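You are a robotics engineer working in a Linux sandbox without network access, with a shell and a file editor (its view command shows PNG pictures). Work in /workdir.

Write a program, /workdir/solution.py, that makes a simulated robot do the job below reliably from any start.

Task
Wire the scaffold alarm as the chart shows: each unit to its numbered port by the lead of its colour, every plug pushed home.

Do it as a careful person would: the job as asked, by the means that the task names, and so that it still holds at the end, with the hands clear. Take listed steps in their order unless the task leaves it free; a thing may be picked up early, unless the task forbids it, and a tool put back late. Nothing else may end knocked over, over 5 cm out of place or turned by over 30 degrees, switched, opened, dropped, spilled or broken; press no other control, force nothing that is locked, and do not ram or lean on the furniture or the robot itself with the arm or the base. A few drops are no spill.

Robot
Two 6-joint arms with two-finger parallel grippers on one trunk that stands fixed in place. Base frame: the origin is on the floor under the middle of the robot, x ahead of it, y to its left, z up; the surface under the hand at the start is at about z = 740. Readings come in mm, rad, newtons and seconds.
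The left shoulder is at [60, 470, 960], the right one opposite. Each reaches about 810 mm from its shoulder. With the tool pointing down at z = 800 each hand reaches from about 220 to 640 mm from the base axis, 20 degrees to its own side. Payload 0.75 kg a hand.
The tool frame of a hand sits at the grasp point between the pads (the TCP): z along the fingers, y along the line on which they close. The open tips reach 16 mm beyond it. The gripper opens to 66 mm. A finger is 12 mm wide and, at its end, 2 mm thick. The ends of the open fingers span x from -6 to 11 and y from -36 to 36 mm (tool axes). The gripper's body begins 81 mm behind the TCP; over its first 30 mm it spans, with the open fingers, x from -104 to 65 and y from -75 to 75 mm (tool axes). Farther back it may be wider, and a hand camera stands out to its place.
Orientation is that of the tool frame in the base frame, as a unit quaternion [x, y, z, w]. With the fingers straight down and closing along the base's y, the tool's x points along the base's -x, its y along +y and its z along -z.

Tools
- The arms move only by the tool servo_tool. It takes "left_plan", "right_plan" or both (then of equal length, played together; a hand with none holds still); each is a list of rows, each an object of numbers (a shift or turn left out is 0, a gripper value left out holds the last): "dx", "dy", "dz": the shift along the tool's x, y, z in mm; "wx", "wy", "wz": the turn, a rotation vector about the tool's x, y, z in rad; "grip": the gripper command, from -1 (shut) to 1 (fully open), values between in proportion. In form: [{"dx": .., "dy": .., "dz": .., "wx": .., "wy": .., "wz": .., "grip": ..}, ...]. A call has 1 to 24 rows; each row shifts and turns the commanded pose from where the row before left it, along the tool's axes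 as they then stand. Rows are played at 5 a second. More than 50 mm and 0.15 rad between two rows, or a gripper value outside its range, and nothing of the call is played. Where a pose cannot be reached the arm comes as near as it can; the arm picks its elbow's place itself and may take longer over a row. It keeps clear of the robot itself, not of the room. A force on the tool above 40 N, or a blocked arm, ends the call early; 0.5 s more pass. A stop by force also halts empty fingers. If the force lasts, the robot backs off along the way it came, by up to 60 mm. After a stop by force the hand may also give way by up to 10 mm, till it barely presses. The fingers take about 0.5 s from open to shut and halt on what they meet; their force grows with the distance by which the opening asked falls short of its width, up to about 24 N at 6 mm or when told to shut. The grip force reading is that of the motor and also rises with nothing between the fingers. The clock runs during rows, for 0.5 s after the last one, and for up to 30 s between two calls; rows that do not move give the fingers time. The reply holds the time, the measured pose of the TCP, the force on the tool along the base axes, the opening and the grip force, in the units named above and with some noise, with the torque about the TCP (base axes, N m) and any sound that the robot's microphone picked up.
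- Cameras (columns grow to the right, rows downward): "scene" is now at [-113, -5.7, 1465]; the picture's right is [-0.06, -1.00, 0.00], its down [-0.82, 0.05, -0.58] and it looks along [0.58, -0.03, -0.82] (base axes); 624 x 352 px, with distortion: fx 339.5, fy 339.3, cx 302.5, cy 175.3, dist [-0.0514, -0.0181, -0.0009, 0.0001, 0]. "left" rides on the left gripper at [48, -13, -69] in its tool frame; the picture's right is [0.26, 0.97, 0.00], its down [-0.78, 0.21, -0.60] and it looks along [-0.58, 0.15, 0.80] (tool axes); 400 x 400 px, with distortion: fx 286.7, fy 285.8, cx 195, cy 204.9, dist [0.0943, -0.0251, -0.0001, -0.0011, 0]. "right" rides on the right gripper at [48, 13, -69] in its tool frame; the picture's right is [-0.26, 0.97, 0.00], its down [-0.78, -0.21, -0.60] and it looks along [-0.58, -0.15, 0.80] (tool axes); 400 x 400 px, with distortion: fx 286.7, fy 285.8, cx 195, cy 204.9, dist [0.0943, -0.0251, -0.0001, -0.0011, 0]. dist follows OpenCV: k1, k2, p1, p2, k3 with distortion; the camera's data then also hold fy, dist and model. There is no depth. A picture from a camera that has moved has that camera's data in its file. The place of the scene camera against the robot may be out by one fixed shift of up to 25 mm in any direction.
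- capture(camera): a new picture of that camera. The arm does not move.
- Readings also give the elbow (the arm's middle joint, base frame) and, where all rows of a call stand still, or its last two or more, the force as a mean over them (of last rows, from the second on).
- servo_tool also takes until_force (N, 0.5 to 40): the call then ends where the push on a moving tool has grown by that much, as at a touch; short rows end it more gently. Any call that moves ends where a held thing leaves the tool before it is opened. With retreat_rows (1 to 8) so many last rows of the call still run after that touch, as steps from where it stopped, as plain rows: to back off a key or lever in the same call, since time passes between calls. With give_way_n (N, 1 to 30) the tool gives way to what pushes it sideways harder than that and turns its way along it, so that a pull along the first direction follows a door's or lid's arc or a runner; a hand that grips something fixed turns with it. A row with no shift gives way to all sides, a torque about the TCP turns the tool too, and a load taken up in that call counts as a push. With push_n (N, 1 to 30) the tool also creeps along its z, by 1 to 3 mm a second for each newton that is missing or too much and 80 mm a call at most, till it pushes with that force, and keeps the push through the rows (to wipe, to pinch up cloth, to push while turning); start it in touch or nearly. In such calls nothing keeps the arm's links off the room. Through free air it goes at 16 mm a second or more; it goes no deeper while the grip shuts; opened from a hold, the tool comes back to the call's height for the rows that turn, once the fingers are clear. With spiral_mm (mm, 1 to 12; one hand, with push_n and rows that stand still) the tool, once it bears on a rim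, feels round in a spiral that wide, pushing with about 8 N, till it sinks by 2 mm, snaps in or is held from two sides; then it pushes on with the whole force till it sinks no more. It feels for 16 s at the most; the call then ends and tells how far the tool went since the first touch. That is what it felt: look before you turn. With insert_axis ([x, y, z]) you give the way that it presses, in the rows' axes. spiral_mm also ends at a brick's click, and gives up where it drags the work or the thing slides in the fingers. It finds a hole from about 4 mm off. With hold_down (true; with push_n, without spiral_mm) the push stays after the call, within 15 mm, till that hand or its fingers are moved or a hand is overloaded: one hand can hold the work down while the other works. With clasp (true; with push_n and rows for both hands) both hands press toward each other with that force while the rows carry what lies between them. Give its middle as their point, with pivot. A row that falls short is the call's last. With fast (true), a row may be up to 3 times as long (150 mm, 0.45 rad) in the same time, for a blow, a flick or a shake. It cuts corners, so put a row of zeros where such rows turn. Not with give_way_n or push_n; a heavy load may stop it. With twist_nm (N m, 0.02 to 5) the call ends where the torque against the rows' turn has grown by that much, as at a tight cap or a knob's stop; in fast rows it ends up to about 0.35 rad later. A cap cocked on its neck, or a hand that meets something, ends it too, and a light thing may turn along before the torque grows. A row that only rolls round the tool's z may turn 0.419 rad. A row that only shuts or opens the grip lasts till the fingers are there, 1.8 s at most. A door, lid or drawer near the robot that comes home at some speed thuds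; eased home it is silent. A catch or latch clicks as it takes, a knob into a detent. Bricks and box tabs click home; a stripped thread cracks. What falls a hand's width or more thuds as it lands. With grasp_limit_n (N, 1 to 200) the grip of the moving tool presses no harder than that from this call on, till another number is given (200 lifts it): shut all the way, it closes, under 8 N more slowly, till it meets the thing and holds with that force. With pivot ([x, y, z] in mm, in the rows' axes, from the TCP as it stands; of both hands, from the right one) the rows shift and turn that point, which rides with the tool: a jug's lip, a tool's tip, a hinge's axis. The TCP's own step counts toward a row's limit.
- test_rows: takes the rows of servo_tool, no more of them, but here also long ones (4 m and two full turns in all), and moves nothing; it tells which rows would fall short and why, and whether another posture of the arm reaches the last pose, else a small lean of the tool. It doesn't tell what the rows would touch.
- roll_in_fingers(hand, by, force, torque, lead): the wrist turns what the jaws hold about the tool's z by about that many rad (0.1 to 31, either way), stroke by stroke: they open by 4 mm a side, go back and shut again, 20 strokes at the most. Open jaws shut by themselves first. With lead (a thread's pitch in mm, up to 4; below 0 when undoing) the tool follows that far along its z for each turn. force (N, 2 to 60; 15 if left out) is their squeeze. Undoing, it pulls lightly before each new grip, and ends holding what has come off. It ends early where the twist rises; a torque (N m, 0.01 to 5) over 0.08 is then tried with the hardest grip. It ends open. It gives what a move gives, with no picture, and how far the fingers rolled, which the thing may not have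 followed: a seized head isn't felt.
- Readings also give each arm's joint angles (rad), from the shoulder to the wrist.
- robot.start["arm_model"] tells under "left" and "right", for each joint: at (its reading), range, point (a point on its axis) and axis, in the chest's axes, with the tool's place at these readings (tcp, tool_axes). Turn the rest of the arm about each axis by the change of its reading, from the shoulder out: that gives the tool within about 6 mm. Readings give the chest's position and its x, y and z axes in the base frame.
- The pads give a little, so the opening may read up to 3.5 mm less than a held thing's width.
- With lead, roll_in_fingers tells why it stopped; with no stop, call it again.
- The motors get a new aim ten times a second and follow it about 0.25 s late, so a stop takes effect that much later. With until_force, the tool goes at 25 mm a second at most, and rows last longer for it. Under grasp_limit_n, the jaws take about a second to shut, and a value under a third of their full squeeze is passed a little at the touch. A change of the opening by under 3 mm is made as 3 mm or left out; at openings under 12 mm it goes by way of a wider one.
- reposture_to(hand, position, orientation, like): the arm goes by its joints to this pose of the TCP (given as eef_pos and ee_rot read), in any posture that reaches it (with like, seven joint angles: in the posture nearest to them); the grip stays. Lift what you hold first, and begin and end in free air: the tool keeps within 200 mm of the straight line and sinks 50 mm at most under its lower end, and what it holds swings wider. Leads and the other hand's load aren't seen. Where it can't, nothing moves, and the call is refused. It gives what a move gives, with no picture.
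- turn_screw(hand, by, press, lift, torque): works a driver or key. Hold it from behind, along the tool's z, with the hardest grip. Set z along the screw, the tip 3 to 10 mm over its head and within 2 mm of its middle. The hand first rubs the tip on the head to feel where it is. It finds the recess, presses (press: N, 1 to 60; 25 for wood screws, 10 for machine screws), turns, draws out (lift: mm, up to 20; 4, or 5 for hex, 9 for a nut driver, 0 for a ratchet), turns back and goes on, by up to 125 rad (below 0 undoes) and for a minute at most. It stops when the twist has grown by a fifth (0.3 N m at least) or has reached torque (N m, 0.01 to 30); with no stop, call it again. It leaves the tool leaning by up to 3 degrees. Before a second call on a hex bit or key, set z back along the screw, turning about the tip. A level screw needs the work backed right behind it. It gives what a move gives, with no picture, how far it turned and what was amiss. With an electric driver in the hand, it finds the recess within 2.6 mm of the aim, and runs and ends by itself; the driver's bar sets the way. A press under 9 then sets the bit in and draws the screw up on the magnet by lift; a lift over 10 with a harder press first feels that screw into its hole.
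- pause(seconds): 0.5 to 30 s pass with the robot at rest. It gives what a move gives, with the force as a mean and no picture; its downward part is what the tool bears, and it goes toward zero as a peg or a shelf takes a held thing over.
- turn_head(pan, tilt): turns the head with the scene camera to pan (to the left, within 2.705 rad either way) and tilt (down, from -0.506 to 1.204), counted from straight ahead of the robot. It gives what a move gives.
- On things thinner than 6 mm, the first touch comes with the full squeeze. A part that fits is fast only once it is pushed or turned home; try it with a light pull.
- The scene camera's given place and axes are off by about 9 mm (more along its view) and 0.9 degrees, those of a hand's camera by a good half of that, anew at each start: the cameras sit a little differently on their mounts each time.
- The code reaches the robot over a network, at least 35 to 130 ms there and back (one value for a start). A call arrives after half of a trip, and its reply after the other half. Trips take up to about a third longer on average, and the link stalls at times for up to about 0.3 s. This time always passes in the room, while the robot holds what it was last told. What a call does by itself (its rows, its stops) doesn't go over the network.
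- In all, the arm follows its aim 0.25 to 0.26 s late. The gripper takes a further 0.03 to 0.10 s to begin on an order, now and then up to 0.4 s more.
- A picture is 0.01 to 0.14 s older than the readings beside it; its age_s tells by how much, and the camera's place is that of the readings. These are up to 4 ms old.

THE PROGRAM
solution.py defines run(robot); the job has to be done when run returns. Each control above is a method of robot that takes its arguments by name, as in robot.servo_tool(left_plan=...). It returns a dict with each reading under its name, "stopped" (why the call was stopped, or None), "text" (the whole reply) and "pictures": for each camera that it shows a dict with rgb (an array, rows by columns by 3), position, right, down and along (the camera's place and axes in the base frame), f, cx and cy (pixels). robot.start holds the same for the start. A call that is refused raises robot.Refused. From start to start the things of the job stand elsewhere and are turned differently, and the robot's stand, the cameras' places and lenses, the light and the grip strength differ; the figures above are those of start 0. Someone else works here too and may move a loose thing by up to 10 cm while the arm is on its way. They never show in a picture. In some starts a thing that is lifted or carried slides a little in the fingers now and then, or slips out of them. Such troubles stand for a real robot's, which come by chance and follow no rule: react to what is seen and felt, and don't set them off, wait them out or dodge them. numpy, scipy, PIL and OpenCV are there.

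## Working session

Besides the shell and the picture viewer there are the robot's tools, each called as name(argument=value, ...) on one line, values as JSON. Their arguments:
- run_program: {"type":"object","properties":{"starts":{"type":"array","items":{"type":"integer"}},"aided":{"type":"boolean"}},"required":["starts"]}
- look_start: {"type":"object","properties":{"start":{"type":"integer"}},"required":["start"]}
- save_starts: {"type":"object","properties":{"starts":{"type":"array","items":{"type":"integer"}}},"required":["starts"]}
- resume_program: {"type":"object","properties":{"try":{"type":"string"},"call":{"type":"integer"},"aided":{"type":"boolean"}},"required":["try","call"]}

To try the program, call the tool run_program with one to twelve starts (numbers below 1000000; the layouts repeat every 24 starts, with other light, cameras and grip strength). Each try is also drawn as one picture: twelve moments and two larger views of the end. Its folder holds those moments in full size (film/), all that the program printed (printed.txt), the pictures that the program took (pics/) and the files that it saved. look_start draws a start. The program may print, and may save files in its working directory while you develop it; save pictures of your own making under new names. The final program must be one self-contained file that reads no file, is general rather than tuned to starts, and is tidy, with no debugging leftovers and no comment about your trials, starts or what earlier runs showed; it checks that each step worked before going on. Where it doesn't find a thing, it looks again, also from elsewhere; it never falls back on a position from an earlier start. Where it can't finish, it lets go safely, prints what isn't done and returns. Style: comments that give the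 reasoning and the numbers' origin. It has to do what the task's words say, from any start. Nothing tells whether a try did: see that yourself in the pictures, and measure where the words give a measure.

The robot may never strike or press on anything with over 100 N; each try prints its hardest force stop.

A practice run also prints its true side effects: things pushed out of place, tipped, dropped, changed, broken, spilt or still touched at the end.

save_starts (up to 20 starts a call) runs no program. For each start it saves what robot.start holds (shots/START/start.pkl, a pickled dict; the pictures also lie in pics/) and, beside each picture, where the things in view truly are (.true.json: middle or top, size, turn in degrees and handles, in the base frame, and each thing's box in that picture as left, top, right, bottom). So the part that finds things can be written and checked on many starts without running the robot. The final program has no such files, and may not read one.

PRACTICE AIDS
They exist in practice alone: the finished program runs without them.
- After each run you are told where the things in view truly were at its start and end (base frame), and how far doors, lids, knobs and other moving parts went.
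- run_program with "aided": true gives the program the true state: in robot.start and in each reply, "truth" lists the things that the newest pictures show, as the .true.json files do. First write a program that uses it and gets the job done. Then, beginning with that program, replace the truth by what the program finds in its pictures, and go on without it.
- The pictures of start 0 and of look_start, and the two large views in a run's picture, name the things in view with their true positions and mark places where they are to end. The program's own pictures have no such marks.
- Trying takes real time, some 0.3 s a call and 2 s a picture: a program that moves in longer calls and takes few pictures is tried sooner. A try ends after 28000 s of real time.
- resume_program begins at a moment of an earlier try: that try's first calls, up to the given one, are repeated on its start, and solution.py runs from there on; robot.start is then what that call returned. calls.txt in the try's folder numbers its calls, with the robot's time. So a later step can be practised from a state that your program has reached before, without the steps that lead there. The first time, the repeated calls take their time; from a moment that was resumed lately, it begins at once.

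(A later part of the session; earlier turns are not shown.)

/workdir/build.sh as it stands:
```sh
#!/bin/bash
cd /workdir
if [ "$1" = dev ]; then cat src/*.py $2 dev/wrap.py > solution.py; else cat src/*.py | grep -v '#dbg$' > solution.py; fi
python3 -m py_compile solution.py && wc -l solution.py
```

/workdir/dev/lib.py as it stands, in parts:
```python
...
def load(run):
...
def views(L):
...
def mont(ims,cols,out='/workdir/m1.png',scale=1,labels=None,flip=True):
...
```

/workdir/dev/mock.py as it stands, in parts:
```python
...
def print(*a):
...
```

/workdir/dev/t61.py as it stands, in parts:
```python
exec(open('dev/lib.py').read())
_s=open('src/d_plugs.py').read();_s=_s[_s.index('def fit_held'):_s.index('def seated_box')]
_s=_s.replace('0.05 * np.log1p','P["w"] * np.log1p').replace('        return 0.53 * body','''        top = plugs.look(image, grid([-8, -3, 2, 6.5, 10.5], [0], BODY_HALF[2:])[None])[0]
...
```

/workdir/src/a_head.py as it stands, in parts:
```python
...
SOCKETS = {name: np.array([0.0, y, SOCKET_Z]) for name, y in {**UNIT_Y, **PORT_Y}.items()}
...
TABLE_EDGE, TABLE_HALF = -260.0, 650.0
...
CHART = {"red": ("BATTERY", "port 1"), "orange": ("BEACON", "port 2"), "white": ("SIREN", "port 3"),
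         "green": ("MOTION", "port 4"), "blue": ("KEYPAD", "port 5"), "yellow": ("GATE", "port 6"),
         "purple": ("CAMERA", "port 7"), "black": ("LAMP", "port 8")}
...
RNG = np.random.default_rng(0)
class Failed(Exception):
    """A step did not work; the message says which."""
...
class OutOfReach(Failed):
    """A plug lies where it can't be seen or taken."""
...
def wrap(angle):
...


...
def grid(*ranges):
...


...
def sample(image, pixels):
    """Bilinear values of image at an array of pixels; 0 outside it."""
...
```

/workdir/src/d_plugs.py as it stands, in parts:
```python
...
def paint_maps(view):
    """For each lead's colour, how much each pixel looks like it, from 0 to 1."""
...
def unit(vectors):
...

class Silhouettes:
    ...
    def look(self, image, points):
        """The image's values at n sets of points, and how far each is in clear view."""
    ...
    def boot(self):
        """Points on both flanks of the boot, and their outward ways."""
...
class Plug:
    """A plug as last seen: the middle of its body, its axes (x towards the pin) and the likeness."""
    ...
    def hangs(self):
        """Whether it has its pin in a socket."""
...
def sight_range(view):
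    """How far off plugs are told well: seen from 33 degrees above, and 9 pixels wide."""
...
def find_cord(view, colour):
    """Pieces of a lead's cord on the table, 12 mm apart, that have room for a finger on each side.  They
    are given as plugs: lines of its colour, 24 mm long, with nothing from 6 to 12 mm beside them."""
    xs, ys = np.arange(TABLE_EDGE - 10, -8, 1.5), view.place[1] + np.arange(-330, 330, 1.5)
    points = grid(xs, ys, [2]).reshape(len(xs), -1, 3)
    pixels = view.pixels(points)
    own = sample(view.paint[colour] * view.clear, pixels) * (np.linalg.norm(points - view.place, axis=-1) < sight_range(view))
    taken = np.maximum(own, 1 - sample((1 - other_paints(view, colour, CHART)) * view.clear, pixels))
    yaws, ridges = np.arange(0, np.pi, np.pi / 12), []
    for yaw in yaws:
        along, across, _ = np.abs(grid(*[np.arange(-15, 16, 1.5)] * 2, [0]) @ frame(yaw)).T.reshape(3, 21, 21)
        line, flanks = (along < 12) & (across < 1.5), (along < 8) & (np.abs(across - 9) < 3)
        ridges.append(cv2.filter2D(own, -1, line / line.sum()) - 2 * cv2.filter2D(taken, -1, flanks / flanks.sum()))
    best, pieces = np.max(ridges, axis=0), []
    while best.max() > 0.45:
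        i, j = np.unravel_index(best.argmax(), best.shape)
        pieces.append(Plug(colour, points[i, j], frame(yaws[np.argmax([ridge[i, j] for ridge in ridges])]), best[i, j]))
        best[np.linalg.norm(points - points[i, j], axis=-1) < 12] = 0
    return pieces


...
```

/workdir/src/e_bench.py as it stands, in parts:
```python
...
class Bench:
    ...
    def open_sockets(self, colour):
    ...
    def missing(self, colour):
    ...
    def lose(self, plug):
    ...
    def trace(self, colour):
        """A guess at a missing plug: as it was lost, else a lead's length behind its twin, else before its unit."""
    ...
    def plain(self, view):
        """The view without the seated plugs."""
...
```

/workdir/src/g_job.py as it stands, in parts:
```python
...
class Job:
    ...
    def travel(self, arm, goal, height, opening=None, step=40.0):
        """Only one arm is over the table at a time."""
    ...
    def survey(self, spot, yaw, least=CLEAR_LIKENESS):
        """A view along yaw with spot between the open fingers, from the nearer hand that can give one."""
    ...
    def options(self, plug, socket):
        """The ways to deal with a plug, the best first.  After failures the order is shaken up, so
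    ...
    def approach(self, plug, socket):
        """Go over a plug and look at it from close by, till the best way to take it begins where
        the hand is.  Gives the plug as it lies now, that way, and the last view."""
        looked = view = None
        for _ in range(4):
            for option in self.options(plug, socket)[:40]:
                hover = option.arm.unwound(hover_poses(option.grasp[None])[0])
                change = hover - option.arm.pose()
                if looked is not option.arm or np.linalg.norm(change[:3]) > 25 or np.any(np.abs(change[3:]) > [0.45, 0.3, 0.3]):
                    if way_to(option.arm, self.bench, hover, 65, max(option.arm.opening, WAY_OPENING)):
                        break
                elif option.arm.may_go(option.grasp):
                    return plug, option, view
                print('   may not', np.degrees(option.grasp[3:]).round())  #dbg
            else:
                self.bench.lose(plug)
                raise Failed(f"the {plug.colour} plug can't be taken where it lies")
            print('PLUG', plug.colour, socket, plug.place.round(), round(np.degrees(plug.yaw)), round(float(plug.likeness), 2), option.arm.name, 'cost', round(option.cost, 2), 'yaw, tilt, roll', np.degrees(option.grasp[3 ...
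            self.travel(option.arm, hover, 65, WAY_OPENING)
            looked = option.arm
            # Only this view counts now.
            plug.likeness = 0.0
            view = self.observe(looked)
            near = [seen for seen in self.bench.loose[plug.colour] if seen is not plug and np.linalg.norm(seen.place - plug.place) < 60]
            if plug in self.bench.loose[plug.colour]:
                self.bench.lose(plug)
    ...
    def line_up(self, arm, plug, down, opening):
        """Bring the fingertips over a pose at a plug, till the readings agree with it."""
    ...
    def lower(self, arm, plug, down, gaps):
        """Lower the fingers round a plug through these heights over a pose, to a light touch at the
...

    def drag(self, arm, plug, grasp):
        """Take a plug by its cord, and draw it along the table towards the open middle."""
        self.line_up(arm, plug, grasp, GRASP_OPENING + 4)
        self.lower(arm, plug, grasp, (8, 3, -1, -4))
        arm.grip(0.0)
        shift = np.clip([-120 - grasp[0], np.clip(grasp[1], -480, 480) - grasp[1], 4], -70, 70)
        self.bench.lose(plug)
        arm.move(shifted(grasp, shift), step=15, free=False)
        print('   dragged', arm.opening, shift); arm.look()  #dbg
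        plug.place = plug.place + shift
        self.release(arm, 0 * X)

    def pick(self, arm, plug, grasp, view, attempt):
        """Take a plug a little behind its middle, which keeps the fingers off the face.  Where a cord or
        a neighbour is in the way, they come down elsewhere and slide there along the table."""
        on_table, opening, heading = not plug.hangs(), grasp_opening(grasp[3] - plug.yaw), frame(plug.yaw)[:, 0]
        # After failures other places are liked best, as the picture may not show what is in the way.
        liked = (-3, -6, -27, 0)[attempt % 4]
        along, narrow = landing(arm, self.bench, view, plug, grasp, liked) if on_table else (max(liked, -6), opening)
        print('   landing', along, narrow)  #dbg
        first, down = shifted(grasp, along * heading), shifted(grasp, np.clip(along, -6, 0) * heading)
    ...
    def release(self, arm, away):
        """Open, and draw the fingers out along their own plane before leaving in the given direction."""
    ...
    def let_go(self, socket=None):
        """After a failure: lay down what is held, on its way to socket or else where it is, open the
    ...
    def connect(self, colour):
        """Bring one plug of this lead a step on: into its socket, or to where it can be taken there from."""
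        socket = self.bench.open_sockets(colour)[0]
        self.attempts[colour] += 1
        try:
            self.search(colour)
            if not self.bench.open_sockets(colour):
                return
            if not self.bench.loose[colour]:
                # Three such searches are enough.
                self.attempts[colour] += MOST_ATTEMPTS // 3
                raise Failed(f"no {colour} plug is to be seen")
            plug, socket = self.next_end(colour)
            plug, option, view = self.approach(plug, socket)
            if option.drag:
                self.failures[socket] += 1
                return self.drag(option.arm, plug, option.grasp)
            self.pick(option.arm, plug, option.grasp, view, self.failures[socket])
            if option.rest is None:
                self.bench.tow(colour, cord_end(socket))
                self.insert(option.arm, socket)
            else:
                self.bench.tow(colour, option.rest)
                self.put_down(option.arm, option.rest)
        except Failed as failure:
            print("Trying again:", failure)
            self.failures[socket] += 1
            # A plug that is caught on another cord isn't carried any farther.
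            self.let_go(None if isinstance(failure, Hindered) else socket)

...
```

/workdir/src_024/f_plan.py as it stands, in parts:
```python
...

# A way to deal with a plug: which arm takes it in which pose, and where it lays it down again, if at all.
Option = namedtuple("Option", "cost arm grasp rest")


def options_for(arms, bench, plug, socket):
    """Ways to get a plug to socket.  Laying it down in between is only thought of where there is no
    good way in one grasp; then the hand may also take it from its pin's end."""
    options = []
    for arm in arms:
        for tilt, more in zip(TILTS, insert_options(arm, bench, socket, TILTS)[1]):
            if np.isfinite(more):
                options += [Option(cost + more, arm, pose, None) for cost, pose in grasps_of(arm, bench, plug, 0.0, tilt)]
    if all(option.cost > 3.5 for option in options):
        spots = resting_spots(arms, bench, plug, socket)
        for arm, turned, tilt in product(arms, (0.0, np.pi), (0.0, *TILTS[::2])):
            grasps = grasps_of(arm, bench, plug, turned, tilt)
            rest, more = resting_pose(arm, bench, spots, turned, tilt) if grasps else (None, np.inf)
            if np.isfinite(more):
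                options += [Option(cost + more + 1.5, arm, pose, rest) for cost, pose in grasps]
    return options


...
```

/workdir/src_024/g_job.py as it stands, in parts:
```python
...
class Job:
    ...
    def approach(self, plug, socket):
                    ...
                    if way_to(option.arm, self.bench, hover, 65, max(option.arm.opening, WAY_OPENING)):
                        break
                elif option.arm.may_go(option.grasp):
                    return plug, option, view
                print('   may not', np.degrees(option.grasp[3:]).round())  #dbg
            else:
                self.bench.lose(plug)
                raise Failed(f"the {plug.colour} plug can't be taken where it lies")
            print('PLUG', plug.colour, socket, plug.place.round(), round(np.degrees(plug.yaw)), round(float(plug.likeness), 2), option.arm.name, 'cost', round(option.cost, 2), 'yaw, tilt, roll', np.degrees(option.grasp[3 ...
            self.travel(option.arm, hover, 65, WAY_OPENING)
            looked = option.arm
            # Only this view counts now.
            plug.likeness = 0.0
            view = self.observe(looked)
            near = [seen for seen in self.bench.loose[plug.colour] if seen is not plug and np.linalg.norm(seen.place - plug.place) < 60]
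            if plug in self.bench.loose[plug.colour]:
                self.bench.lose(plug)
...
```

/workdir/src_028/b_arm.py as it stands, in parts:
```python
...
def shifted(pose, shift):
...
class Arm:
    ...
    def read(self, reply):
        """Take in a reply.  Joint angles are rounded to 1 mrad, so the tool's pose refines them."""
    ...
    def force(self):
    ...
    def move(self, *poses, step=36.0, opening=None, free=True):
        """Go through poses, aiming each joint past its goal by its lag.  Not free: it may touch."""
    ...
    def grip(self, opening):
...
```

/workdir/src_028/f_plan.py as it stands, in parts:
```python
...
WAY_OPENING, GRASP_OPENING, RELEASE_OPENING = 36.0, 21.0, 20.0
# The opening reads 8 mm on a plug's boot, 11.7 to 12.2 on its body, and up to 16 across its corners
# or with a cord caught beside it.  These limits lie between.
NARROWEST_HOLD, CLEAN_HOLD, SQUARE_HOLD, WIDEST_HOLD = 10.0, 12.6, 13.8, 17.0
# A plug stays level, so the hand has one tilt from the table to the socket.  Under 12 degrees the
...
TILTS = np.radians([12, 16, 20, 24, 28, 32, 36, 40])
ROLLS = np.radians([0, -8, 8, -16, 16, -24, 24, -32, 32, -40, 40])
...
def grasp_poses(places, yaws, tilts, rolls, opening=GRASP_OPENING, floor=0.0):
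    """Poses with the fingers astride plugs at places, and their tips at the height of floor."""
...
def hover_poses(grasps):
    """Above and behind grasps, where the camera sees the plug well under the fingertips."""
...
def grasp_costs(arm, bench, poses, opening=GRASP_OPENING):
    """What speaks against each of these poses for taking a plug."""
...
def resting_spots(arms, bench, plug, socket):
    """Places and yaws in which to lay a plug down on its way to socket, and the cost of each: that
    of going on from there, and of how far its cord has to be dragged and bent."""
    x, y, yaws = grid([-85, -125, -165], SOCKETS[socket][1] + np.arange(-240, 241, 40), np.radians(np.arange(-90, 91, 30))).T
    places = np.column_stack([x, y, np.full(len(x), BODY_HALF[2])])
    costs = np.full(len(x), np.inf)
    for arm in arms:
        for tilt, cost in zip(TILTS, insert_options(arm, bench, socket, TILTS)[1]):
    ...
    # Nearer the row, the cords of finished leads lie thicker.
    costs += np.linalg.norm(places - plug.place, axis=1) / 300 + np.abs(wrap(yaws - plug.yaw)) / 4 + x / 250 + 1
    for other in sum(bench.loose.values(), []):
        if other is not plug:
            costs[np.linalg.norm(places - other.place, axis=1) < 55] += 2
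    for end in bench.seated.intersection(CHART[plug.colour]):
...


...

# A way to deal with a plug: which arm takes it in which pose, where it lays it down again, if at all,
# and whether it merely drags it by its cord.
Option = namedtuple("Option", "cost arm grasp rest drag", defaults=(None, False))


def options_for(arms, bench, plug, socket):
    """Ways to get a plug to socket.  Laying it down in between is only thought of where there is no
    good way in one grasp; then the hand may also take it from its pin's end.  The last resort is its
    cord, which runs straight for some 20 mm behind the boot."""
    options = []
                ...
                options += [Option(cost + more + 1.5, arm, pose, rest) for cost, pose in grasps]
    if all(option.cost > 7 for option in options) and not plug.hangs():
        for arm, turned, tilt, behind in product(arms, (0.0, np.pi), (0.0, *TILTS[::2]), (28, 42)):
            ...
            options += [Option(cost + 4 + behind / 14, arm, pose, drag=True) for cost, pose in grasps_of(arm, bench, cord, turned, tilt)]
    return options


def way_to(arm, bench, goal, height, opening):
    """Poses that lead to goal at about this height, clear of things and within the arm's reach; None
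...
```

```bash
cd /workdir && python - <<'EOF'
import re
p='src/f_plan.py'; s=open(p).read()
s=s.replace('''# A way to deal with a plug: which arm takes it in which pose, where it lays it down again, if at all,
# and whether it merely drags it by its cord.
Option = namedtuple("Option", "cost arm grasp rest drag", defaults=(None, False))
''','''# A way to deal with a plug: which arm takes it in which pose, and where it lays it down again, if at all.
Option = namedtuple("Option", "cost arm grasp rest", defaults=(None,))
''')
s=s.replace('''    good way in one grasp; then the hand may also take it from its pin's end.  The last resort is its
    cord, which runs straight for some 20 mm behind the boot."""''','''    good way in one grasp; then the hand may also take it from its pin's end."""''')
a=s.index('    if all(option.cost > 7 for option in options)'); b=s.index('    return options\n')
s=s[:a]+s[b:]
s=s.replace('''def way_to(arm, bench, goal''','''def ways_to_drag(arm, bench, piece, spot):
    """Ways to take a piece of cord and to draw it into the open, so that it pulls its plug away from
    spot: by 130 mm, if that can be had.  The nearer to the plug, the less slack has to be taken up."""
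    turned, tilts, rolls = grid([0, np.pi], [0, *TILTS[::2]], ROLLS[:5]).T
    grasps = grasp_poses(piece.place, piece.yaw + turned, tilts, rolls)
    costs = grasp_costs(arm, bench, grasps) + (rolls / 0.3) ** 2 + np.linalg.norm(piece.place - spot) / 60
    shifts = grid(np.array([-80, -115, -150]) - piece.place[0], np.arange(-120, 121, 30), [0], [0], [0], [0])
    ends, places = grasps[costs.argmin()] + shifts, piece.place + shifts[:, :3]
    gains = np.linalg.norm(places - spot, axis=1) - np.linalg.norm(piece.place - spot)
    more = grasp_costs(arm, bench, ends) + np.abs(gains - 130) / 30 + np.linalg.norm(shifts, axis=1) / 200
    # The cord is never drawn away from its seated plug.
    for end in map(cord_end, bench.seated.intersection(CHART[piece.colour])):
        more[np.linalg.norm(places - end, axis=1) > np.linalg.norm(piece.place - end) + 10] = np.inf
    cost = costs.min() + more.min()
    return [Option(cost, arm, grasps[costs.argmin()], ends[more.argmin()])] if np.isfinite(cost) else []


def way_to(arm, bench, goal''')
s=s.replace('''    costs += np.linalg.norm(places - plug.place, axis=1) / 300 + np.abs(wrap(yaws - plug.yaw)) / 4 + x / 250 + 1
''','''    costs += np.linalg.norm(places - plug.place, axis=1) / 300 + np.abs(wrap(yaws - plug.yaw)) / 4 + x / 250 + 1
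    # The stiff cord stands out 100 mm behind, and mustn't shove other leads over the table's edge.
    costs += np.maximum(TABLE_EDGE + 55 - (x - 100 * np.cos(yaws)), 0) / 25
''')
open(p,'w').write(s)

p='src/g_job.py'; s=open(p).read()
a=s.index('    def drag(self, arm, plug, grasp):'); b=s.index('    def pick(self')
s=s[:a]+'''    def drag(self, plug):
        """Draw a plug that can't be seen or taken into the open by its cord.  That is looked for round the
        plug's last place and before the seated end; if it runs over the table's edge, so does the plug."""
        colour, spot, pieces = plug.colour, plug.place, []
        for place in [np.clip(spot, [-200, -560, 0], [-60, 560, 0])] + [SOCKETS[end] - 170 * X for end in self.bench.seated.intersection(CHART[colour])]:
            for view in filter(None, (self.survey(place, yaw) for yaw in (-np.pi / 2, np.pi / 2))):
                pieces += find_cord(self.bench.plain(view), colour)
        if self.bench.missing(colour) and min([piece.place[0] for piece in pieces], default=0) < TABLE_EDGE + 20:
            spot = min(pieces, key=lambda piece: piece.place[0]).place - 40 * X
        ways = [(way, piece) for piece in pieces for arm in self.arms for way in ways_to_drag(arm, self.bench, piece, spot)]
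        if not ways:
            raise Failed(f"the {colour} cord can't be taken either")
        # Some chance in the choice keeps a second go from being the same as the first.
        (cost, arm, grasp, end), piece = min(ways, key=lambda way: way[0].cost + 0.5 * RNG.random())
        print('DRAG', colour, spot.round(), len(pieces), piece.place.round(), round(np.degrees(piece.yaw)), arm.name, round(cost, 2), np.degrees(grasp[3:]).round(), 'to', end[:2].round())  #dbg
        self.travel(arm, hover_poses(grasp[None])[0], 65, WAY_OPENING)
        arm.look()  #dbg
        self.line_up(arm, piece, grasp, GRASP_OPENING)
        self.lower(arm, piece, grasp, (8, 3, -1, -4))
        arm.grip(0.0)
        print('   cord', arm.opening); arm.look()  #dbg
        if not CORD_HOLD < arm.opening < WIDEST_HOLD:
            raise Failed(f"the fingers didn't close on the {colour} cord")
        for other in self.bench.loose[colour]:
            self.bench.lose(other)
        self.bench.traces[colour].append(Plug(colour, end[:3] + unit(spot - end[:3]) * np.linalg.norm(spot - piece.place), plug.axes))
        # The fingertips go over the other cords.
        arm.move(shifted(grasp, 15 * Z), shifted(end, 15 * Z), step=12, free=False)
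        print('   dragged', arm.opening, arm.force().round()); arm.look()  #dbg
        self.release(arm, 0 * X)

'''+s[b:]
s=s.replace(''', 'rest', option.rest, 'DRAG' * option.drag)''',''', 'rest', option.rest)''')
s=s.replace('''            for option in self.options(plug, socket)[:40]:
''','''            # A poor grasp is worse than freeing the plug by its cord, until that has been tried.
            worst = np.inf if plug.hangs() else 8 + 3 * self.failures[socket]
            for option in [option for option in self.options(plug, socket)[:40] if option.cost < worst]:
''')
s=s.replace('''raise Failed(f"the {plug.colour} plug can't be taken where it lies")''','''raise OutOfReach(f"the {plug.colour} plug can't be taken where it lies")''')
s=s.replace('''raise Failed(f"no {colour} plug is to be seen")''','''raise OutOfReach(f"no {colour} plug is to be seen")''')
s=s.replace('''            if option.drag:
                self.failures[socket] += 1
                return self.drag(option.arm, plug, option.grasp)
''','')
s=s.replace('''        socket = self.bench.open_sockets(colour)[0]
        self.attempts[colour] += 1
''','''        plug, socket = self.bench.trace(colour), self.bench.open_sockets(colour)[0]
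        self.attempts[colour] += 1
''')
s=s.replace('''            self.failures[socket] += 1
            # A plug that is caught on another cord isn't carried any farther.
            self.let_go(None if isinstance(failure, Hindered) else socket)
''','''            self.failures[socket] += 1
            stuck = isinstance(failure, OutOfReach) or not self.held and self.failures[socket] % 4 == 0
            # A plug that is caught on another cord isn't carried any farther.
            self.let_go(None if isinstance(failure, Hindered) else socket)
            try:
                if stuck and not plug.hangs():
                    self.drag(plug)
            except Failed as failure:
                print("The plug stays where it is:", failure)
                self.let_go()
''')
open(p,'w').write(s)

p='src/f_plan.py'; s=open(p).read()
s=s.replace('''# The opening reads 8 mm on a plug's boot, 11.7 to 12.2 on its body, and up to 16 across its corners
# or with a cord caught beside it.  These limits lie between.
NARROWEST_HOLD, CLEAN_HOLD, SQUARE_HOLD, WIDEST_HOLD = 10.0, 12.6, 13.8, 17.0''','''# The opening reads 3 mm on a cord, up to 8 on a plug's boot, 11.7 to 12.2 on its body, and up to 16
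# across its corners or with a cord caught beside it.  These limits lie between.
CORD_HOLD, NARROWEST_HOLD, CLEAN_HOLD, SQUARE_HOLD, WIDEST_HOLD = 1.5, 10.0, 12.6, 13.8, 17.0''')
open(p,'w').write(s)

p='src/d_plugs.py'; s=open(p).read()
s=s.replace('''    own = sample(view.paint[colour] * view.clear, pixels) * (np.linalg.norm(points - view.place, axis=-1) < sight_range(view))
''','''    # The table itself is a third as white as can be.
    paint = np.clip(2 * view.paint[colour] - 0.9, 0, 1) if colour == "white" else view.paint[colour]
    own = sample(paint * view.clear, pixels) * (np.linalg.norm(points - view.place, axis=-1) < sight_range(view))
''')
open(p,'w').write(s)
EOF
./build.sh dev; cat dev/t72.py; cat dev/snap.py; ls tries | tail -30; grep -n "Trying\|search\|PLUG" tries/028_start982/dbg.txt | tail -20
```

```text
2141 solution.py
# cord pieces overlay: t72.py run:colour:call ...
exec(open('dev/lib.py').read())
ims=[];lab=[];C={}
for a in sys.argv[1:]:
    r,col,c=a.split(':');c=int(c)
    if r not in C: C[r]=views(load(r))
    v=[v for v in C[r] if v.meta['call']>=c][0];v.paint=paint_maps(v)
    t=time.time();P=find_cord(v.without(corners(seated_box(s)) for s in SOCKETS),col)
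    im=(255*(np.clip(v.rgb,0,255)/255.)**0.8).astype(np.uint8)
    for p in P:
        q=v.pixels(p.place+np.outer([-4,4],p.axes[:,1]));cv2.line(im,tuple(q[0].astype(int).tolist()),tuple(q[1].astype(int).tolist()),(0,255,255),1)
    ims.append(im);lab.append(f"{r[-3:]} {v.meta['call']} {col} {len(P)}");print(lab[-1],round(time.time()-t,2),'min x',min([p.place[0] for p in P],default=0))
mont(ims,4,labels=lab)
"""usage: snap.py RUN CALL 'code using job' -> solution.py that resumes the job's state after that call"""
import sys,os,pickle,base64,glob,subprocess,cv2,numpy as np
run,N,code=sys.argv[1],int(sys.argv[2]),sys.argv[3]
d=glob.glob(f'/workdir/runs/{run}*')[0]
cache=f'{d}/snap{N}.pkl'
if not os.path.exists(cache):
    L=pickle.load(open(d+'/log.pkl','rb'))
    for n,k,r in L['calls']:
        for p in (r.get('pictures') or {}).values(): p['rgb']=cv2.imdecode(p['rgb'],1)
    os.chdir('/tmp')
    G={'OFFLINE':True}
    exec(open(d+'/solution.py').read(),G)
    jobs=[];init=G['Job'].__init__
    def grab(s,r): jobs.append(s);init(s,r)
    G['Job'].__init__=grab
    class Stop(BaseException): pass
    aims={}
    class R:
        start=L['start'];i=0
        class Refused(Exception): pass
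        def __getattr__(s,n):
            def f(**k):
                if s.i>=N: raise Stop
                m,kk,r=L['calls'][s.i];s.i+=1
                assert m==n,(s.i,m,n)
                for a in jobs[0].arms: aims[a.name]=a.aim.copy()
                return r
            return f
    try: G['run'](R())
    except Stop: pass
    j=jobs[0];P=lambda p:p and (p.colour,p.place,p.axes,float(p.likeness))
    st=dict(L['start']);st['pictures']={k:{**p,'rgb':np.zeros((2,2,3))} for k,p in st['pictures'].items()}
    S=dict(start=st,cal=j.calibration.values,arms=[(aims[a.name],a.lags,{k:v for k,v in a.reply.items() if k!='pictures'}) for a in j.arms],
           busy=j.busy and j.busy.index,held=P(j.held),seated=j.bench.seated,tried=j.bench.tried,
           loose={c:[P(p) for p in ps] for c,ps in j.bench.loose.items()},traces={c:[P(p) for p in ps] for c,ps in j.bench.traces.items()},
           attempts=j.attempts,failures=j.failures,snaps=getattr(j,'snaps',[24,24,18,24]))
    pickle.dump(S,open(cache,'wb'))
blob=base64.b64encode(open(cache,'rb').read()).decode()
open('/tmp/resume.py','w').write(f'''
import pickle, base64
_S = pickle.loads(base64.b64decode("{blob}"))
def _prepare(job):
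    job.calibration.values = _S['cal']
    for arm, (aim, lags, reply) in zip(job.arms, _S['arms']):
        arm.read(reply); arm.aim, arm.lags, arm.sounds = aim, lags, ''
    job.busy = None if _S['busy'] is None else job.arms[_S['busy']]
    job.held = _S['held'] and Plug(*_S['held'])
    job.bench.seated, job.bench.tried, job.attempts, job.failures, _ = _S['seated'], _S['tried'], _S['attempts'], _S['failures'], _S['snaps']
    job.bench.loose = {{c: [Plug(*p) for p in ps] for c, ps in _S['loose'].items()}}
    job.bench.traces = {{c: [Plug(*p) for p in ps] for c, ps in _S['traces'].items()}}
    arm = job.busy
    globals().update(job=job, arm=arm)
    exec(_CODE, globals())
_CODE = {code!r}
Job.prepare = _prepare
_init = Job.__init__
def _resumed(job, robot):
    robot.start = _S['start']; _init(job, robot)
Job.__init__ = _resumed
''')
subprocess.run(['/workdir/build.sh','dev','/tmp/resume.py'])ls: cannot access 'tries': No such file or directory
grep: tries/028_start982/dbg.txt: No such file or directory
```

```bash
cd /workdir && ls runs | tail -14; grep -n "Trying\|search\|PLUG" runs/028_start982*/dbg.txt | tail -20 | cut -c1-200;  grep -n "Trying\|PLUG\|put down" runs/028_start983*/dbg.txt | tail -22 | cut -c1-200; python dev/t72.py 028_start982:white:30 028_start982:white:36 028_start983:white:34 028_start983:white:40 028_start960:white:32 028_start960:white:38 028_start961:white:34 028_start961:white:20
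```

```text
026_start743
027_start741
028_start960
028_start961
028_start962
028_start965
028_start968
028_start970
028_start973
028_start976
028_start978
028_start979
028_start982
028_start983
468:[808] Trying again: the black plug is no longer where it was
469:[810]    search black [-126.7 -186.6    0. ] 0.62 [([-10.0, -274.0], -89, 0.72)]
470:[810] Trying again: the black plug can't be taken where it lies
471:[812]    search black [ -10.2 -273.9   -1.6] 0.62 []
472:[814]    search black [ -60.  -360.    -1.6] 0.62 []
473:[816]    search black [ -60.  -180.    -1.6] 0.62 []
474:[818]    search black [ -10.2 -273.9    0. ] 0.62 []
475:[820]    search black [-180.  -360.    -1.6] 0.62 []
476:[822]    search black [-180.  -180.    -1.6] 0.62 []
477:[824]    search black [ -60. -360.    0.] 0.62 []
478:[826]    search black [ -60. -180.    0.] 0.62 []
479:[828]    search black [ -10.2 -273.9    1.6] 0.62 []
480:[831]    search black [ -60.  -540.    -1.6] 0.62 []
481:[834]    search black [-60.    0.   -1.6] 0.62 []
482:[837]    search black [-180. -360.    0.] 0.62 []
483:[839]    search black [ -10.2 -273.9   -1.6] 0.48 []
484:[841]    search black [ -60.  -360.    -1.6] 0.48 []
485:[843]    search black [ -60.  -180.    -1.6] 0.48 [([-108.0, -145.0], 179, 0.52)]
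486:[843] PLUG black LAMP [-108. -145.    6.] 179 0.52 right cost 0.87 yaw, tilt, roll [179.  16.   0.] rest None 
487:[847] Trying again: the black plug is no longer where it was
180:[306]    put down [-165.  -59.    9.]
181:[308] PLUG red BATTERY [-111.  404.    7.] 96 0.9 left cost 0.68 yaw, tilt, roll [96. 24.  0.] rest None 
205:[346] PLUG red port 1 [-104.   93.    6.] -80 0.76 left cost 0.68 yaw, tilt, roll [-80.  20.  -8.] rest None 
227:[377] PLUG blue port 5 [-184.  117.    7.] -105 0.9 left cost 0.42 yaw, tilt, roll [-105.   24.   -8.] rest None 
235:[390] Trying again: stopped in row 8 (left hand): the force on the tool passed its limit at 40 N (the readings are from after the stop); the commanded pose is now the measured one
236:[392]    put down [-78.  35.   7.]
239:[398] PLUG blue port 5 [-73.  10.   6.] -19 0.92 left cost 0.51 yaw, tilt, roll [-19.  20.   8.] rest None 
270:[443] PLUG blue KEYPAD [-132.  254.    6.] 78 0.96 left cost 0.28 yaw, tilt, roll [78. 24.  0.] rest None 
289:[472] PLUG green MOTION [ -87. -256.    6.] -31 0.88 right cost 0.16 yaw, tilt, roll [-31.  24.   0.] rest None 
313:[506] PLUG green port 4 [-176.  -14.    6.] 53 0.99 left cost 0.8 yaw, tilt, roll [53. 20.  8.] rest None 
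333:[536] PLUG yellow GATE [-196. -453.    7.] -87 0.92 right cost 1.06 yaw, tilt, roll [-87.  20.  -8.] rest None 
335:[539] PLUG yellow GATE [-190. -421.    8.] -16 0.92 right cost 3.04 yaw, tilt, roll [-43.  20. -16.] rest None 
393:[649] Trying again: no yellow plug is to be seen
419:[702] PLUG yellow port 6 [-101. -370.    8.] 133 0.55 right cost 0.91 yaw, tilt, roll [133.  20.   0.] rest None 
420:[706] Trying again: the yellow plug is no longer where it was
436:[737] PLUG yellow port 6 [ -99. -298.    9.] -153 0.48 right cost 2.12 yaw, tilt, roll [-167.   25.    8.] rest None 
437:[740] Trying again: the yellow plug is no longer where it was
477:[831] Trying again: no yellow plug is to be seen
498:[879] PLUG yellow port 6 [-110. -367.    8.] 136 0.56 right cost 0.98 yaw, tilt, roll [136.  28.  -8.] rest None 
499:[883] Trying again: the yellow plug is no longer where it was
500:[883] PLUG white port 3 [-207.   45.    6.] -89 0.97 left cost 1.25 yaw, tilt, roll [-89.  24. -16.] rest None 
523:[919] PLUG white SIREN [-203.  316.    7.] 98 0.87 left cost 0.97 yaw, tilt, roll [98. 32.  8.] rest None 
982 31 white 0 0.09 min x 0
982 37 white 0 0.08 min x 0
983 35 white 0 0.08 min x 0
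983 41 white 0 0.11 min x 0
960 33 white 0 0.08 min x 0
960 39 white 0 0.08 min x 0
961 35 white 0 0.1 min x 0
961 20 white 1 0.1 min x -216.0
```

View /workdir/m1.png

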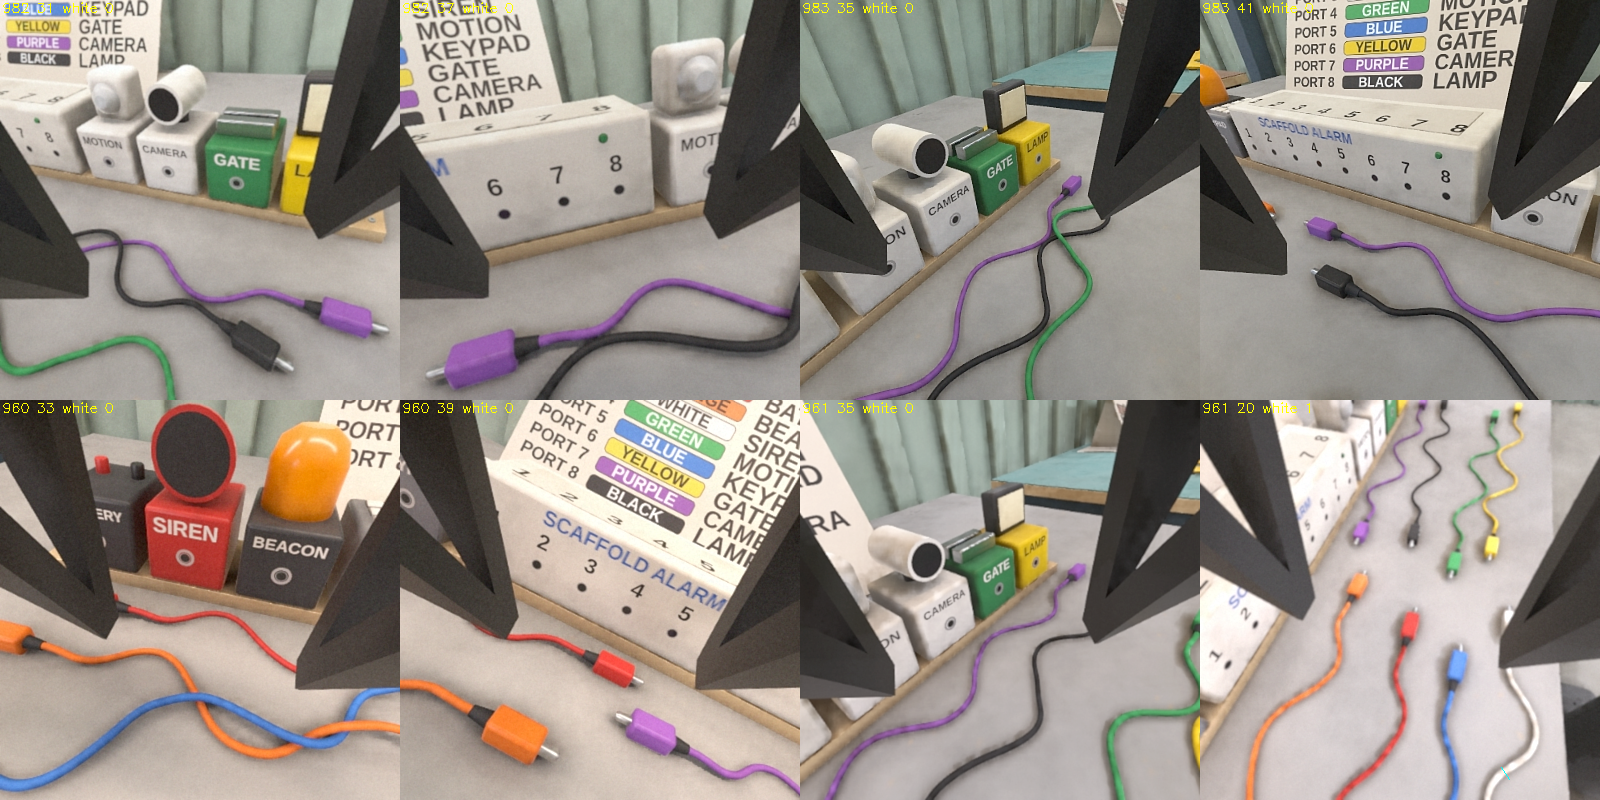

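```bash
cd /workdir && cat > dev/t73.py <<'EOF'
exec(open('dev/lib.py').read())
ims=[];lab=[]
for r in sys.argv[1:]:
    V=views(load(r))
    n=0
    for v in V:
        if abs(v.meta.get('pose',[0]*6)[2]-170)<5 if 'pose' in v.meta else v.place[2]>200:
            if not 150<v.place[1]<400: continue
            v.paint=paint_maps(v)
            im=np.hstack([v.rgb.astype(np.uint8),np.repeat((255*v.paint['white'])[...,None],3,2).astype(np.uint8)])
            ims+= [im[:,:400].copy(),im[:,400:].copy()];lab+=[f"{r[-3:]} {v.meta['call']}",'']
            n+=1
            if v.axes[1,2]<-0.4: break
            ims=ims[:-2];lab=lab[:-2]
mont(ims,4,labels=lab)
EOF
python dev/t73.py 028_start961 028_start983 028_start960 028_start982
```

```text
(no output)
```

View /workdir/m1.png

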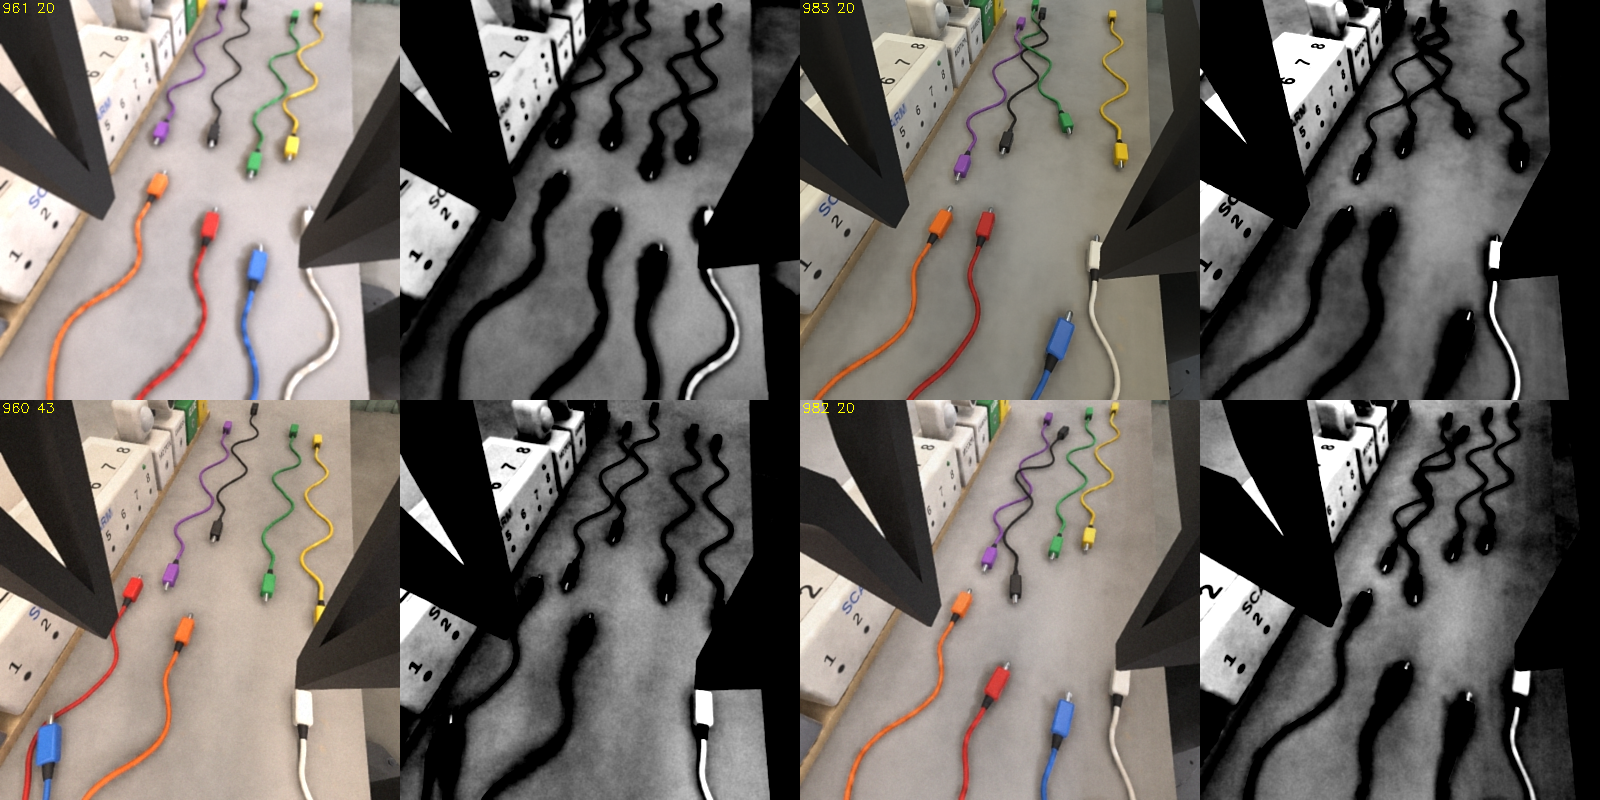

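```bash
cd /workdir && python - <<'EOF'
p='src/d_plugs.py'; s=open(p).read()
s=s.replace('''    # The table itself is a third as white as can be.
    paint = np.clip(2 * view.paint[colour] - 0.9, 0, 1) if colour == "white" else view.paint[colour]''','''    # The table's brighter patches are up to 0.6 white.
    paint = np.clip((view.paint[colour] - 0.6) / 0.12, 0, 1) if colour == "white" else view.paint[colour]''')
open(p,'w').write(s)
EOF
./build.sh dev; python dev/t72.py 028_start961:white:20 028_start983:white:20 028_start960:white:43 028_start982:white:20 028_start961:white:22 028_start983:white:22 028_start960:white:45 028_start982:white:22; grep -n "black" runs/028_start982*/dbg.txt | head -12 | cut -c1-170;  sed -n 333,362p runs/028_start983*/dbg.txt | cut -c1-150
```

```text
2141 solution.py
961 20 white 7 0.1 min x -237.0
983 20 white 5 0.15 min x -225.0
960 43 white 6 0.08 min x -214.5
982 20 white 6 0.08 min x -223.5
961 22 white 8 0.09 min x -241.5
983 22 white 11 0.1 min x -225.0
960 45 white 3 0.08 min x -232.5
982 22 white 10 0.09 min x -225.0
4:[49] swept {'red': [([-36.0, 452.0], 76, 1.07), ([-120.0, 97.0], -101, 0.87)], 'orange': [([-29.0, 389.0], 85, 0.9), ([-59.0, 29.0], -97, 0.71)], 'white': [([-190.0, 42
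95:[180] PLUG black port 8 [-108.  -13.    7.] 102 0.89 left cost 0.63 yaw, tilt, roll [102.  20.   0.] rest None 
97:[183] PLUG black port 8 [-109.  -13.    9.] 105 0.72 right cost 0.67 yaw, tilt, roll [105.  34.   0.] rest None 
158:[278] PLUG black LAMP [-110. -358.    7.] -93 0.86 right cost 0.28 yaw, tilt, roll [-93.  24.   0.] rest None 
159:[281] Trying again: the black plug is no longer where it was
160:[283]    search black [-109.8 -358.3   -1.6] 0.62 []
161:[285]    search black [ -60.  -360.    -1.6] 0.62 []
162:[287]    search black [-180.  -360.    -1.6] 0.62 []
163:[289]    search black [-109.8 -358.3    0. ] 0.62 [([-16.0, -262.0], 58, 0.63)]
164:[289] PLUG black LAMP [ -16. -262.    9.] 58 0.63 right cost 7.27 yaw, tilt, roll [58. 12. -8.] rest None DRAG
165:[291] Trying again: the black plug is no longer where it was
166:[293]    search black [ -15.8 -261.5    1.6] 0.62 []
[536] PLUG yellow GATE [-196. -453.    7.] -87 0.92 right cost 1.06 yaw, tilt, roll [-87.  20.  -8.] rest None 
[539]    seen [-189.9 -421.1    8.1] -16 0.92 [-0.05  0.11  0.99]
[539] PLUG yellow GATE [-190. -421.    8.] -16 0.92 right cost 3.04 yaw, tilt, roll [-43.  20. -16.] rest None 
[541]    seen [-189.7 -421.     7.2] -15 0.8 [-0.    0.1   0.99]
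[542]    landing -3.0 30.98779099427003
[544]    above 17 [ 0.4  1.3 16.4]
[545]    down 8 [0.2 0.6 8.5] 0
[546]    down 3 [0.3 1.2 3.3] 1
[547]    down -1 [0.3 2.5 0.6] 9
[549]    width 12.2 F [-0. -3.  0.]
[551]    held 12.2 pin [0.6 1.1 1.2] pitch 2 0.83 grip [-2.8 -1.1  7.1]
[554]    near (0, 1) [-2.6  0.   0.3] slant 0
[555]    work 0 0 [   1.8 -318.6   36.4] [-8. -6.  1.]  
[556]    work 3 0 [   2.7 -319.4   35.6] [-11.  -4.   2.]  
[557]    work 7 0 [   4.6 -319.9   35.5] [-12.  -5.   1.]  
[558]    work 12 0 [   5.3 -320.    35.6] [-17.  -4.   1.]  
[559]    work 18 0 [   6.7 -319.9   35.3] [-26.  -5.   1.]  
[560]    work 22 7 [   8.  -319.9   35.3] [-32.  -7.   0.]  
[561]    work 24 11 [  11.7 -319.9   35. ] [-24.   1.  -3.] snap 
[562]    work 22 0 [  11.6 -319.9   35. ] [-23.  -0.  -0.] snap 
[563]    home [18. -6.]
[567]    search yellow [-196.1 -453.2   -1.6] 0.62 []
[569]    search yellow [-180.  -540.    -1.6] 0.62 []
[571]    search yellow [-180.  -360.    -1.6] 0.62 []
[573]    search yellow [-196.1 -453.2    0. ] 0.62 []
[575]    search yellow [ -60.  -540.    -1.6] 0.62 []
[577]    search yellow [ -60.  -360.    -1.6] 0.62 []
[579]    search yellow [-180. -540.    0.] 0.62 []
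[581]    search yellow [-180. -360.    0.] 0.62 []
[583]    search yellow [-196.1 -453.2    1.6] 0.62 []
```

View /workdir/m1.png

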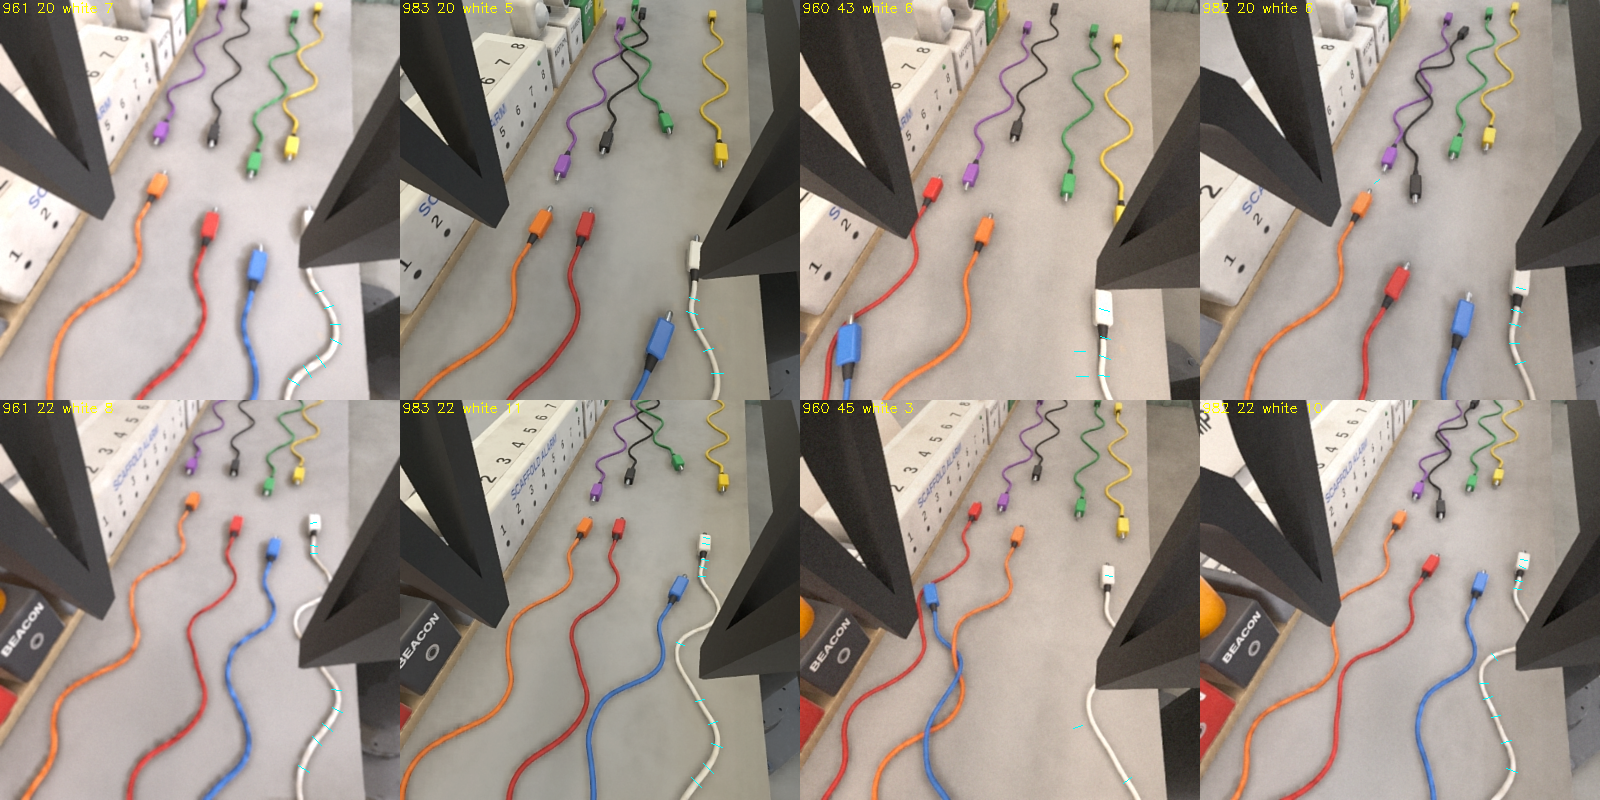

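```bash
cd /workdir && sed -n 150,158p runs/028_start982*/dbg.txt | cut -c1-120; python dev/snap.py 028_start982 277 "pass"
```

```text
[269]    near (0, 1) [-2.  -0.3  1.2] slant 0
[270]    work 0 0 [   0.1 -254.    36.5] [-9. -8.  2.]  
[271]    work 3 0 [   2.7 -254.2   36.5] [-13.  -8.   3.]  
[272]    work 7 0 [   3.5 -253.9   36.5] [-16.  -7.   4.]  
[273]    work 12 0 [   5.9 -254.4   36.4] [-15.  -3.   0.]  
[274]    work 18 0 [   8.6 -254.1   36.4] [-18.  -1.  -1.] snap 
[275]    work 18 0 [   8.7 -254.2   36.3] [-24.  -2.  -0.] snap 
[276]    home [25.  0.]
[278] PLUG black LAMP [-110. -358.    7.] -93 0.86 right cost 0.28 yaw, tilt, roll [-93.  24.   0.] rest None 
2162 solution.py
[277] cpu 55 pics 45
```

resume_program(try="028_start982", call=277)

```text
start 982: the program ran to its end; ended at 1481 s after 555 calls; force stops 4, the hardest at 40 N; side effects: none; picture: runs/029_start982/film.png
truly, at the start (base frame, mm): red lead middle [373.0, 376.0, 743.0]; red plug middle [415.0, 553.0, 746.0], turned -51.0 degrees; red plug middle [331.0, 199.0, 746.0], turned -56.0 degrees; white lead middle [246.0, 351.0, 743.0]; white plug middle [262.0, 532.0, 746.0], turned -50.0 degrees; white plug middle [230.0, 170.0, 746.0], turned -53.0 degrees; orange lead middle [406.0, 309.0, 743.0]; orange plug middle [423.0, 490.0, 746.0], turned -43.0 degrees; orange plug middle [389.0, 128.0, 746.0], turned -51.0 degrees; blue lead middle [296.0, 393.0, 743.0]; blue plug middle [320.0, 573.0, 746.0], turned -51.0 degrees; blue plug middle [273.0, 213.0, 746.0], turned -54.0 degrees; green lead middle [302.0, -162.0, 743.0]; green plug middle [307.0, 19.0, 746.0], turned -44.0 degrees; green plug middle [303.0, -342.0, 746.0], turned -51.0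 degrees; purple lead middle [377.0, -126.0, 743.0]
truly, at the end (base frame, mm): red lead middle [366.0, 351.0, 759.0]; red plug middle [437.0, 485.0, 776.0], turned -87.0 degrees; red plug middle [437.0, 226.0, 776.0], turned -95.0 degrees; white lead middle [368.0, 282.0, 771.0]; white plug middle [437.0, 420.0, 776.0], turned 90.0 degrees; white plug middle [436.0, 154.0, 776.0], turned -84.0 degrees; orange lead middle [358.0, 232.0, 766.0]; orange plug middle [437.0, 355.0, 776.0], turned 86.0 degrees; orange plug middle [435.0, 190.0, 775.0], turned -110.0 degrees; blue lead middle [353.0, 183.0, 756.0]; blue plug middle [437.0, 290.0, 776.0], turned 92.0 degrees; blue plug middle [436.0, 82.0, 775.0], turned 170.0 degrees; green lead middle [354.0, 12.0, 757.0]; green plug middle [436.0, 119.0, 775.0], turned -28.0 degrees; green plug middle [436.0, -90.0, 776.0], turned -172.0 degrees; purple lead middle [345.0, -81.0, 757.0]
[3] Trying again: the black plug is no longer where it was
[21] Trying again: the black plug can't be taken where it lies
[32] DRAG black [ -11. -262.    6.] 47 [ -54. -228.    2.] 165 right 1.64 [345.  20.   0.] to [-115. -108.]
[42] The plug stays where it is: the fingers didn't close on the black cord
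[92] Trying again: the black plug sits badly in the fingers
[214] Trying again: the blue plug sits badly in the fingers
[222] Another view is needed: the left hand did not get where it was sent
[404] Trying again: the white plug sits badly in the fingers
[467] Trying again: the white plug sits badly in the fingers
[555] All sixteen plugs are home.
[555] cpu 93 pics 82
```

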